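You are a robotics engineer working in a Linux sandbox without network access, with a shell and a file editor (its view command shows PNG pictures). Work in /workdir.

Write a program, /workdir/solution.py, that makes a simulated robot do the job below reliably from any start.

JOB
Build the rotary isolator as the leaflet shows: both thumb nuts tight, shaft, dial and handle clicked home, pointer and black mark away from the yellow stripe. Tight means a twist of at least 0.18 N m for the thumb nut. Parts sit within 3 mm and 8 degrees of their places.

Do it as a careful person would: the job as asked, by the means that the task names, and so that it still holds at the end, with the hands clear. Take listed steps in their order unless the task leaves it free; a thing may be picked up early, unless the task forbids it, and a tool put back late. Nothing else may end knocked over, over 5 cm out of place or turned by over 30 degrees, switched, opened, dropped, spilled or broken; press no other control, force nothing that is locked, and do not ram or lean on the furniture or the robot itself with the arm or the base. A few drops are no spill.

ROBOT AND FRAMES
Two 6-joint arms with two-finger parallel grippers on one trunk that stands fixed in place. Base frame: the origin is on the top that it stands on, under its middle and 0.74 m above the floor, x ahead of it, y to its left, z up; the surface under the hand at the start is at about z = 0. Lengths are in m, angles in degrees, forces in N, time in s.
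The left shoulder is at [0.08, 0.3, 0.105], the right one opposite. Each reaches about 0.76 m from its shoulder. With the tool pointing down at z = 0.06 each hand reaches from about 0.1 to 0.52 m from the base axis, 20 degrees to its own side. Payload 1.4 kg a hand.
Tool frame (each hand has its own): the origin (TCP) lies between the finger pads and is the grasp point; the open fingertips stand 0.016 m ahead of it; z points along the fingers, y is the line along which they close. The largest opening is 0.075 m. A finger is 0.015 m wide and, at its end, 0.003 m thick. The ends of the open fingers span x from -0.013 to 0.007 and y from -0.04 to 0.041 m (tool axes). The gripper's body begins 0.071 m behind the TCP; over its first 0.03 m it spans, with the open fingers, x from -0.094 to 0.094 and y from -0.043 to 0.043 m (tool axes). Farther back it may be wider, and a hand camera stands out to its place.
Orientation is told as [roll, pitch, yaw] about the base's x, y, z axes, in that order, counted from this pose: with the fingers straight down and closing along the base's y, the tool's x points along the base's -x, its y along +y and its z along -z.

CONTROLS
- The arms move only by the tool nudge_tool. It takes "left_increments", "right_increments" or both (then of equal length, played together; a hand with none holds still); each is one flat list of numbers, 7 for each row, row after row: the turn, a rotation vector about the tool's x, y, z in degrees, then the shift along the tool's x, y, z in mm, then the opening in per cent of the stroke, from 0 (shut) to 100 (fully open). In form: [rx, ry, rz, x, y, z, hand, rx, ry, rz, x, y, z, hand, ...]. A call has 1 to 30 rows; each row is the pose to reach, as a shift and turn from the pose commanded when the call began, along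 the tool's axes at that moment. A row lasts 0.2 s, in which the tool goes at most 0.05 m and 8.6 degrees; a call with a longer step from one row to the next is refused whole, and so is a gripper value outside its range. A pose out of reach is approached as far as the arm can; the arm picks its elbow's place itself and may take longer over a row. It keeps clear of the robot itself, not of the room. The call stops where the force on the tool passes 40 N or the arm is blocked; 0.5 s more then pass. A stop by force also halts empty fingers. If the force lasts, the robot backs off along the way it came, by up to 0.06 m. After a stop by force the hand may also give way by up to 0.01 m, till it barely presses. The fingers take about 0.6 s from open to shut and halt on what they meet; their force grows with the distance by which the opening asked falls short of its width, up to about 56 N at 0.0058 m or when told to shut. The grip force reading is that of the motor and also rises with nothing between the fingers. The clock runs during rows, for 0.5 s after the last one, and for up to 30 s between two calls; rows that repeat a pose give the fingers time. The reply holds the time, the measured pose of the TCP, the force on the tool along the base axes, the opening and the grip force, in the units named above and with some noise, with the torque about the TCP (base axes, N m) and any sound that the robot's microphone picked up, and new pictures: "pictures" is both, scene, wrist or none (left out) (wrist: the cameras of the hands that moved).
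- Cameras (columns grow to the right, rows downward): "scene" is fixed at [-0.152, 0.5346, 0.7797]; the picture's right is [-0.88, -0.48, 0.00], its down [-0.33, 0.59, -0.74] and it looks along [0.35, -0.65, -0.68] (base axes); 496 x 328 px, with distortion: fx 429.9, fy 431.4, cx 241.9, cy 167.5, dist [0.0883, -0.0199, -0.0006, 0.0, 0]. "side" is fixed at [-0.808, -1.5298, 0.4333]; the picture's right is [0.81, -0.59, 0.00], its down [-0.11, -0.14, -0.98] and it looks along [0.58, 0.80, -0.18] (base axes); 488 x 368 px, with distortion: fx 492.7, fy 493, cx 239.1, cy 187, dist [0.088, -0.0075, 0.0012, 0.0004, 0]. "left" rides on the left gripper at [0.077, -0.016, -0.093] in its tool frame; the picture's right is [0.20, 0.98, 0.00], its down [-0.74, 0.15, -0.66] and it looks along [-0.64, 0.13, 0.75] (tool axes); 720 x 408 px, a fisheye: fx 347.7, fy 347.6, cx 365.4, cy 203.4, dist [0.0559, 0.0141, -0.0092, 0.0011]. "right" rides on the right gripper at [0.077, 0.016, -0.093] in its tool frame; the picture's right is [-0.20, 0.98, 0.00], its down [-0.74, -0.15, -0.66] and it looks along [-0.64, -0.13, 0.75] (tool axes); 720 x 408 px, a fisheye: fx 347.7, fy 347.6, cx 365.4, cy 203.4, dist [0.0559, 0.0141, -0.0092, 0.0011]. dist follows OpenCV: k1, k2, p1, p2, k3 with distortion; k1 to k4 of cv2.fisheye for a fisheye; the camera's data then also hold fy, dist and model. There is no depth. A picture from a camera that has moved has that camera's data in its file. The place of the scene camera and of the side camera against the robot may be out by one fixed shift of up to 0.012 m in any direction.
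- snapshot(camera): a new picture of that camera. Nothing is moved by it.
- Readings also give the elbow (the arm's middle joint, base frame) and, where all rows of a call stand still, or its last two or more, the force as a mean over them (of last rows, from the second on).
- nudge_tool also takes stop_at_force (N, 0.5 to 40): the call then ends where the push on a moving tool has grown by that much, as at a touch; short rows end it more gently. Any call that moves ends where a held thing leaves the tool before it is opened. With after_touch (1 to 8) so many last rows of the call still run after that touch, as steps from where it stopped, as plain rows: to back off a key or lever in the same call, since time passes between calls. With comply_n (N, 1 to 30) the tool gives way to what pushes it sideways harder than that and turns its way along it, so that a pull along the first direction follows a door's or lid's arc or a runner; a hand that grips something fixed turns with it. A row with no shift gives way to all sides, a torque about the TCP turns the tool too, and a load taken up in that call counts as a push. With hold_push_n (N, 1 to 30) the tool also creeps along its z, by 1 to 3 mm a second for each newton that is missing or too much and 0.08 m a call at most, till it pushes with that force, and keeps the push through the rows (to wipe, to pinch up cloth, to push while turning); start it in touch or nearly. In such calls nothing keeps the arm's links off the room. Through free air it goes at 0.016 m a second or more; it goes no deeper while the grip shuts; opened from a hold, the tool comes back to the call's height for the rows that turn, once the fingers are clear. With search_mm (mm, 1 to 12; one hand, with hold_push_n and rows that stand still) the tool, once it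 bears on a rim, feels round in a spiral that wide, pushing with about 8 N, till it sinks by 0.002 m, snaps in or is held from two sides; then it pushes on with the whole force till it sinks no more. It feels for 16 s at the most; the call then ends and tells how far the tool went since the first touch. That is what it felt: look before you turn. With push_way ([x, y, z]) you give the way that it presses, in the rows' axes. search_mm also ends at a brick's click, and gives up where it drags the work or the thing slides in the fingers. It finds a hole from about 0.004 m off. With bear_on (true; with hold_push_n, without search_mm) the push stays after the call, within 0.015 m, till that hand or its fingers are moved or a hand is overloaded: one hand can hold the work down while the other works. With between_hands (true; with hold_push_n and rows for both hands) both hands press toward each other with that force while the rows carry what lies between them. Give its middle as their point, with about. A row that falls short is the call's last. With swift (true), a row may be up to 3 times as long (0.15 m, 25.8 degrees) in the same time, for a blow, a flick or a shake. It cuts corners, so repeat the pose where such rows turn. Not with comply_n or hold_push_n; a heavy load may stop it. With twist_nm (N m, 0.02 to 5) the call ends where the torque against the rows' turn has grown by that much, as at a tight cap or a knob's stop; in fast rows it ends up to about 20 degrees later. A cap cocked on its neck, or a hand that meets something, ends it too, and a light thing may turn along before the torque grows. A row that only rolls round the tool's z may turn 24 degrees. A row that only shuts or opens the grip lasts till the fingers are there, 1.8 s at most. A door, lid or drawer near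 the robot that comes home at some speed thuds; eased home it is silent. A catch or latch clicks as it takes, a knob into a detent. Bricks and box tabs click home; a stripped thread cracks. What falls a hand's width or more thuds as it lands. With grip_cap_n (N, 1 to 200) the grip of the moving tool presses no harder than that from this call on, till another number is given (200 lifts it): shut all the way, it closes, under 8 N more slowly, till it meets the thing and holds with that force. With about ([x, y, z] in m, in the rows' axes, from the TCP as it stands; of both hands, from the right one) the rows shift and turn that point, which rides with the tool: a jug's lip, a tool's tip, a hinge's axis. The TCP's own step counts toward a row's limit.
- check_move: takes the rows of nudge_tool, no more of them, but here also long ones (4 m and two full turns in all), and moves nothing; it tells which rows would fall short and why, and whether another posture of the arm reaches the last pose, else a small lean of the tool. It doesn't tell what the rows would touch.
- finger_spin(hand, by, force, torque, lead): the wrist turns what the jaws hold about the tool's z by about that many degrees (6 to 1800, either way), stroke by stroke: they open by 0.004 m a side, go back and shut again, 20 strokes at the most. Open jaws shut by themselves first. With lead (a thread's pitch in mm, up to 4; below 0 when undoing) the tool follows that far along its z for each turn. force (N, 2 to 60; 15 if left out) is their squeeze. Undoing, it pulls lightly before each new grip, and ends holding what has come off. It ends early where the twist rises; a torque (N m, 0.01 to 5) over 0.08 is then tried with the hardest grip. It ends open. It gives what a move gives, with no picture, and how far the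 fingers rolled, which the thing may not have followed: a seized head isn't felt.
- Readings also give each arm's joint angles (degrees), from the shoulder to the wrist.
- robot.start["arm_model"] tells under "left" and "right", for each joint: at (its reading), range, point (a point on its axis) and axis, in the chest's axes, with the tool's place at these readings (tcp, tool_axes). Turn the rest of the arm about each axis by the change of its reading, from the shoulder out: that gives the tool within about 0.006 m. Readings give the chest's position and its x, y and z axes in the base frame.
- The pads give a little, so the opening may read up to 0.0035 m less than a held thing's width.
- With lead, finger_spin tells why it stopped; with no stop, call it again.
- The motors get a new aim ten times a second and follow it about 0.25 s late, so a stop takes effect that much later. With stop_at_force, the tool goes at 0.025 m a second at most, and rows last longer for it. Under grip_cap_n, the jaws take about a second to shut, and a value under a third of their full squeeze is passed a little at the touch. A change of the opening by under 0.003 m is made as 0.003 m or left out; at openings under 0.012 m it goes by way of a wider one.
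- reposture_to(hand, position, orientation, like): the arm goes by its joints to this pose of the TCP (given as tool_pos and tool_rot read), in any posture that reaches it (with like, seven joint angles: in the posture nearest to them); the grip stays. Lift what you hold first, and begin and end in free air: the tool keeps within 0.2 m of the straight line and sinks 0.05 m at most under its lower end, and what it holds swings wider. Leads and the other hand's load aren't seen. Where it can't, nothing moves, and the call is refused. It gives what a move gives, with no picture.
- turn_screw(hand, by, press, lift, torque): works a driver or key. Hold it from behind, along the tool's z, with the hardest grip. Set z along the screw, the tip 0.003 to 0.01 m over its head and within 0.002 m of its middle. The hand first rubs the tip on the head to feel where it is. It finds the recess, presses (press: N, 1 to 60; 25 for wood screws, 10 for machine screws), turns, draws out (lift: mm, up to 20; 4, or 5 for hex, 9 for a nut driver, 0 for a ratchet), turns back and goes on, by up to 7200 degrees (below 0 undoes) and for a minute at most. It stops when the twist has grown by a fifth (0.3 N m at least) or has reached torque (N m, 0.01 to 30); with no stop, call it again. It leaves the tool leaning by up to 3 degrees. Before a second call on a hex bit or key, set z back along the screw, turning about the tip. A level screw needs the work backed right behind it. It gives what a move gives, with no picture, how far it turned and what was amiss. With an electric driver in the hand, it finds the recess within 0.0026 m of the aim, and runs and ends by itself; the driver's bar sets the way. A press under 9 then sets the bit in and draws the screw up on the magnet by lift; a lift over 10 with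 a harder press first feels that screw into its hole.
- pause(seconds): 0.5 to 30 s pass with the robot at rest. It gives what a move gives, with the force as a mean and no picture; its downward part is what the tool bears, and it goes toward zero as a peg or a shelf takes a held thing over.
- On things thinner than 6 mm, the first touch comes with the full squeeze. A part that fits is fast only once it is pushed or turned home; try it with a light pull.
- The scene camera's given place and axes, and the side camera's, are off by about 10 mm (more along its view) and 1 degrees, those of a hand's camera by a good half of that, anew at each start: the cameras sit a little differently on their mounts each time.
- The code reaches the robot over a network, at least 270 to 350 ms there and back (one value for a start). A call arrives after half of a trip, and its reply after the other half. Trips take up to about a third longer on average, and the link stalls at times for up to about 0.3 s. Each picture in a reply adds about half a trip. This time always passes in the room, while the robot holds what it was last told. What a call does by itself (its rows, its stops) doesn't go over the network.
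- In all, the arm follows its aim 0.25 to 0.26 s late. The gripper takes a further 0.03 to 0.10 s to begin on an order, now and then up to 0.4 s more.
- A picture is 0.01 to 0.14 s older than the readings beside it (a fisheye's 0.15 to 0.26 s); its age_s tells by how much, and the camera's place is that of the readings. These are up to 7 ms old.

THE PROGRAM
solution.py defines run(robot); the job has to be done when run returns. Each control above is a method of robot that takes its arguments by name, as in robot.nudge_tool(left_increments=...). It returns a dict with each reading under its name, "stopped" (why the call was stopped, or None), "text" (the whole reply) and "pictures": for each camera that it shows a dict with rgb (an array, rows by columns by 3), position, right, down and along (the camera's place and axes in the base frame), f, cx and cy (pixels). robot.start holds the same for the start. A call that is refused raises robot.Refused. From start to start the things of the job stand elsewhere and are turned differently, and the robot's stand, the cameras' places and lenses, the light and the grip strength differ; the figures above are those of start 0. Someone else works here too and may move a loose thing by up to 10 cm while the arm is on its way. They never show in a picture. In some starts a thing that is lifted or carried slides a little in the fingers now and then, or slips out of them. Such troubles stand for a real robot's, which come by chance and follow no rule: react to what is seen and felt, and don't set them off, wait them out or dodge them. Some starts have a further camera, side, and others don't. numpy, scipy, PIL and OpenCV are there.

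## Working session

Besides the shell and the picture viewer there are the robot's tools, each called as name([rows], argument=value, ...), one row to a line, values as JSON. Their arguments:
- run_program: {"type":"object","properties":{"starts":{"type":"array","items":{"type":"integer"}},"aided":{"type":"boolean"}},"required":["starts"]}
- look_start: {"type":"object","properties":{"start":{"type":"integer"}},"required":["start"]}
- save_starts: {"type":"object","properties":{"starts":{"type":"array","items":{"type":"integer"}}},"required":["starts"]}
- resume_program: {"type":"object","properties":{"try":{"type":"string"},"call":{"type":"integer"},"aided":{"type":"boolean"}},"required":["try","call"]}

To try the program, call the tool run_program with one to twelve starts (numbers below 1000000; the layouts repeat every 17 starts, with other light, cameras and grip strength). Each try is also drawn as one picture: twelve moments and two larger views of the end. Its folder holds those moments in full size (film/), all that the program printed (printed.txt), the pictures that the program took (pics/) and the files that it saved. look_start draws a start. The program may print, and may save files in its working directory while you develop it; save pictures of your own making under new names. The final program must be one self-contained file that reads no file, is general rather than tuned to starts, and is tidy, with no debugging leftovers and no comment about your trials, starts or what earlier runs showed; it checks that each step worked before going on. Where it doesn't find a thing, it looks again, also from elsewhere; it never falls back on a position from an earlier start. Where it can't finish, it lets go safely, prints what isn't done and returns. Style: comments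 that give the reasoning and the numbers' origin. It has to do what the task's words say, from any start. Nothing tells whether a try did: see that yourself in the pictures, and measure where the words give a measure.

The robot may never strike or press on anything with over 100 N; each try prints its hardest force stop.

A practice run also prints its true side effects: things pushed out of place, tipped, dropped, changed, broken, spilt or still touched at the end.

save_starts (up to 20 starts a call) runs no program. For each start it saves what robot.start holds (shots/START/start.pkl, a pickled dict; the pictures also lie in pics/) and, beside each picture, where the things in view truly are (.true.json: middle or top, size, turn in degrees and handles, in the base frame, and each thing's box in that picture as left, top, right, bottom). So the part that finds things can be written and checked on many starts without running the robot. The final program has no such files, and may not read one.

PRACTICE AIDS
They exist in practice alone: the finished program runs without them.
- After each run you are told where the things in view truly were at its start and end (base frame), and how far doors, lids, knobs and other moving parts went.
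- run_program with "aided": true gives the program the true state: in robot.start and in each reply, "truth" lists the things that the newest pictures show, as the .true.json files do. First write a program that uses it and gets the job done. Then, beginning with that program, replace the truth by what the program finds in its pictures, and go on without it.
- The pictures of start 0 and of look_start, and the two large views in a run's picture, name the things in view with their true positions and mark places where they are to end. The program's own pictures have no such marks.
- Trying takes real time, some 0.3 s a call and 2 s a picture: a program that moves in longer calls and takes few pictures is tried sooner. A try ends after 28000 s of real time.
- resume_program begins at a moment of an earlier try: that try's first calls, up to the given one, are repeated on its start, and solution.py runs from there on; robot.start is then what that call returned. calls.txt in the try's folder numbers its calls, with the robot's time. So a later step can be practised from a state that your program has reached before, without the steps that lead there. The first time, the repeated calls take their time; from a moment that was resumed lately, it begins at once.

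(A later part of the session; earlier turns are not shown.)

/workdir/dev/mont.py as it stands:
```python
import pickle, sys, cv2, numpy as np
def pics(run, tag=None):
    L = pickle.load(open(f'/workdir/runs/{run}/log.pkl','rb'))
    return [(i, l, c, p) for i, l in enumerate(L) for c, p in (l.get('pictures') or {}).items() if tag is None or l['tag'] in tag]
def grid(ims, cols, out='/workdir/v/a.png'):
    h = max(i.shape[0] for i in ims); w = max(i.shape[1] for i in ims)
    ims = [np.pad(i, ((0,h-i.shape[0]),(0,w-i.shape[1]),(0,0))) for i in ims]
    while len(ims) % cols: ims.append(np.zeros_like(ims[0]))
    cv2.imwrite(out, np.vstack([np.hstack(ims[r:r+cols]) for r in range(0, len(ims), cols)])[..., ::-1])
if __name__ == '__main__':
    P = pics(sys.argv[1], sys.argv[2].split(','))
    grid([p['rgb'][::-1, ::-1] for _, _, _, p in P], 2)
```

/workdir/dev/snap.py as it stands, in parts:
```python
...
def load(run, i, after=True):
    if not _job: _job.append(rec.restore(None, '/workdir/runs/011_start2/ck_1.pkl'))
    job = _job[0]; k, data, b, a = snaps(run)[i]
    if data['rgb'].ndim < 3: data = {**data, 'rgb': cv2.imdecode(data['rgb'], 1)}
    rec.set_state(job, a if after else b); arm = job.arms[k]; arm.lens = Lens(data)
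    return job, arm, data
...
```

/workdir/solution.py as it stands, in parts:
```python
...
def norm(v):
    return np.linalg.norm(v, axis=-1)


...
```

```bash
cd /workdir/dev; cat > t95.py <<'EOF'
import glob, json, sys, cv2, numpy as np
from mont import grid
def proj(c, p):
    d = np.array(p) - c['position']; v = np.array([d @ c['right'], d @ c['down'], d @ c['along']])
    r = np.hypot(*v[:2]); th = np.arctan2(r, v[2]); k = c['dist']
    td = th * (1 + k[0]*th**2 + k[1]*th**4 + k[2]*th**6 + k[3]*th**8)
    return np.array([c['cx'] + c['f']*td*v[0]/r, c['cy'] + c['fy']*td*v[1]/r]), np.linalg.norm(v), v[2]
def crop(f, p, half, size, label):
    c = json.load(open(f)); im = cv2.imread(f[:-5] + '.png')[..., ::-1]; (u, v), d, _ = proj(c, p)
    h = half / d * c['f']; s = size / (2*h)
    out = cv2.warpAffine(np.ascontiguousarray(im), np.array([[-s, 0, size/2 + s*u], [0, -s, size/2 + s*v]]), (size, size), flags=cv2.INTER_CUBIC)
    cv2.putText(out, label, (3, 14), 0, 0.5, (255, 255, 0), 1); return out
def views(run, p):
    L = []
    for f in sorted(glob.glob(f'/workdir/runs/{run}/pics/*_right.json'), key=lambda f: int(f.split('/')[-1].split('_')[0])):
        (u, v), d, z = proj(json.load(open(f)), p)
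        if z > 0 and 60 < u < 660 and 20 < v < 390 and d < 0.3: L.append(f)
    return L
mid = {172:(.292,-.144),173:(.296,-.198),174:(.296,-.148),175:(.3,-.146),176:(.275,-.206),177:(.298,-.149),178:(.294,-.149),179:(.295,-.148),180:(.247,-.148),181:(.296,-.146),183:(.298,-.2),184:(.298,-.15)}
grid([crop(views(f'056_start{s}', (*m, .085))[-1], (*m, .07), .085, 300, str(s)) for s, m in mid.items()], 4, '/workdir/v/a.png')
p = (.298, -.15, .025); L = views('056_start184', p); num = lambda f: int(f.split('/')[-1].split('_')[0])
T = {int(l.split()[0]): float(l.split()[1]) for l in open('/workdir/runs/056_start184/calls.txt')}
L = [f for f in L if 190 < num(f) < 420]; L = [L[i] for i in np.linspace(0, len(L) - 1, 20).astype(int)]
grid([crop(f, p, .065, 240, str(num(f))) for f in L], 5, '/workdir/v/b.png')
EOF
python t95.py; cd ..; grep -n 'TIGHT_NM' solution.py | cut -c1-170; grep -c 'held thing left the tool' runs/056_start*/printed.txt
```

```text
2523:SNUG_NM, TIGHT_NM = 0.14, 0.27
2613:            elif self.stroke(arm, nut, first, max(last, first - 60 * DEG), 2.5 * DEG, 5, TIGHT_NM):
runs/056_start172/printed.txt:3
runs/056_start173/printed.txt:5
runs/056_start174/printed.txt:1
runs/056_start175/printed.txt:1
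runs/056_start176/printed.txt:1
runs/056_start177/printed.txt:1
runs/056_start178/printed.txt:2
runs/056_start179/printed.txt:0
runs/056_start180/printed.txt:0
runs/056_start181/printed.txt:0
runs/056_start183/printed.txt:2
runs/056_start184/printed.txt:1
```

View /workdir/v/a.png

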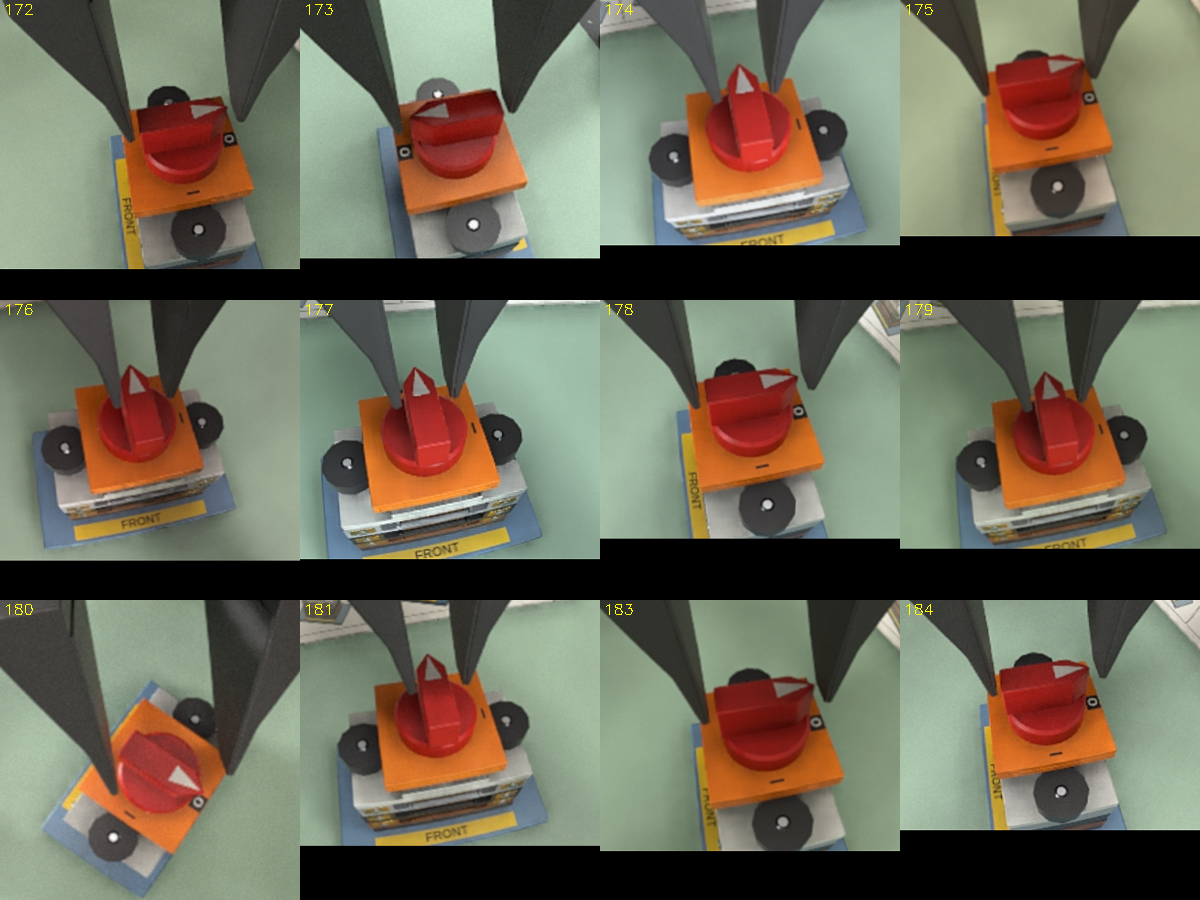

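View /workdir/v/b.png

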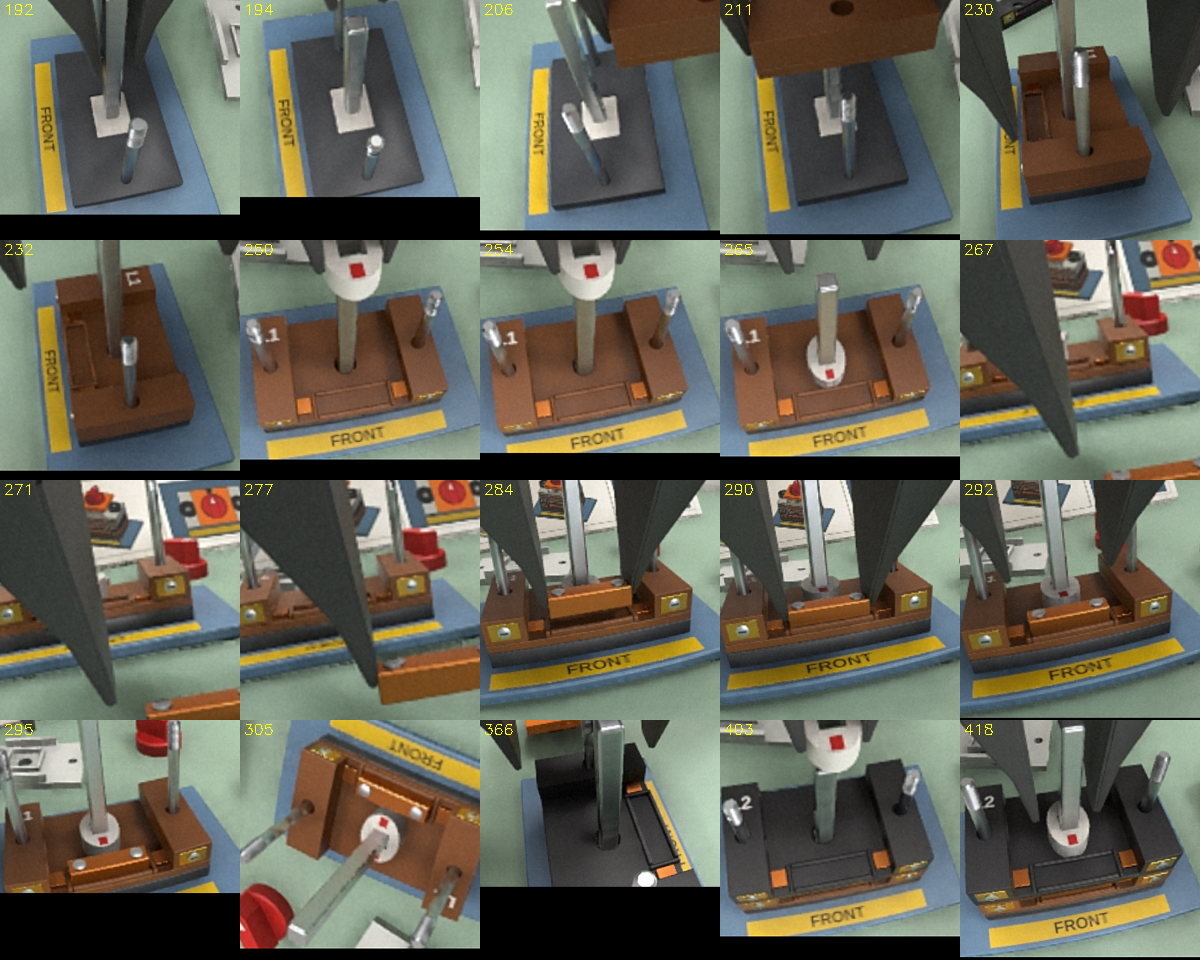

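```bash
cd /workdir; grep -n -i 'stop\|force' runs/056_start181/calls.txt | cut -c1-260 | head; ls runs/056_start181/film; cd dev; cat > t96.py <<'EOF'
import glob, json, cv2, numpy as np
from mont import grid
num = lambda f: int(f.split('/')[-1].split('_')[0])
L = sorted(glob.glob('/workdir/runs/056_start181/pics/*_right.json'), key=num)
near = [f for f in L if np.hypot(*(np.array(json.load(open(f))['position'][:2]) - (0.073, -0.171))) < 0.13]
print([(num(f), [round(x, 2) for x in json.load(open(f))['position']]) for f in near])
ims = []
for f in near[-16:]:
    im = cv2.resize(cv2.imread(f[:-5] + '.png')[::-1, ::-1, ::-1], None, fx=.44, fy=.44, interpolation=cv2.INTER_AREA).copy()
    cv2.putText(im, str(num(f)), (3, 14), 0, .5, (255, 255, 0), 1); ims.append(im)
grid(ims, 4)
EOF
python t96.py
```

```text
00_0s.png
01_54s.png
02_103s.png
03_172s.png
04_269s.png
05_422s.png
06_585s.png
07_766s.png
08_944s.png
09_1164s.png
10_1434s.png
11_1715s.png
[(211, [0.15, -0.12, 0.16]), (216, [0.15, -0.13, 0.09]), (222, [0.16, -0.12, 0.08]), (224, [0.16, -0.12, 0.1]), (227, [0.16, -0.13, 0.16]), (325, [0.19, -0.13, 0.2]), (330, [0.19, -0.13, 0.15]), (334, [0.19, -0.13, 0.14]), (336, [0.19, -0.13, 0.16]), (338, [0.19, -0.13, 0.2]), (454, [0.18, -0.14, 0.12]), (466, [0.04, -0.16, 0.18]), (480, [0.1, -0.21, 0.14]), (483, [0.1, -0.21, 0.12]), (489, [0.1, -0.21, 0.14]), (495, [0.11, -0.08, 0.14]), (501, [0.11, -0.07, 0.14]), (516, [0.19, -0.13, 0.21]), (520, [0.19, -0.13, 0.17]), (527, [0.19, -0.13, 0.16]), (529, [0.2, -0.13, 0.18]), (531, [0.19, -0.13, 0.21])]
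```

View /workdir/v/a.png

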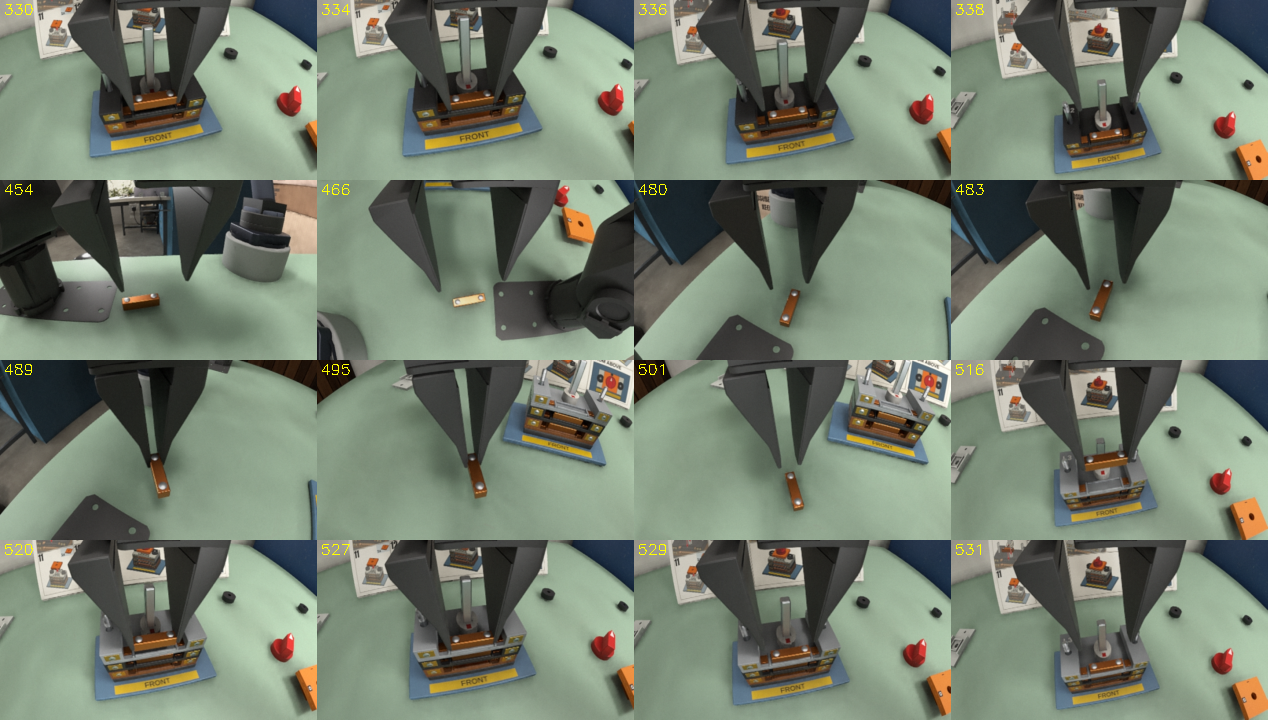

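```bash
cd /workdir; cmp solution.py runs/056_start181/solution.py && cmp solution.py dev/final_056.py && echo "solution.py is the tested file"
```

```text
solution.py is the tested file
```

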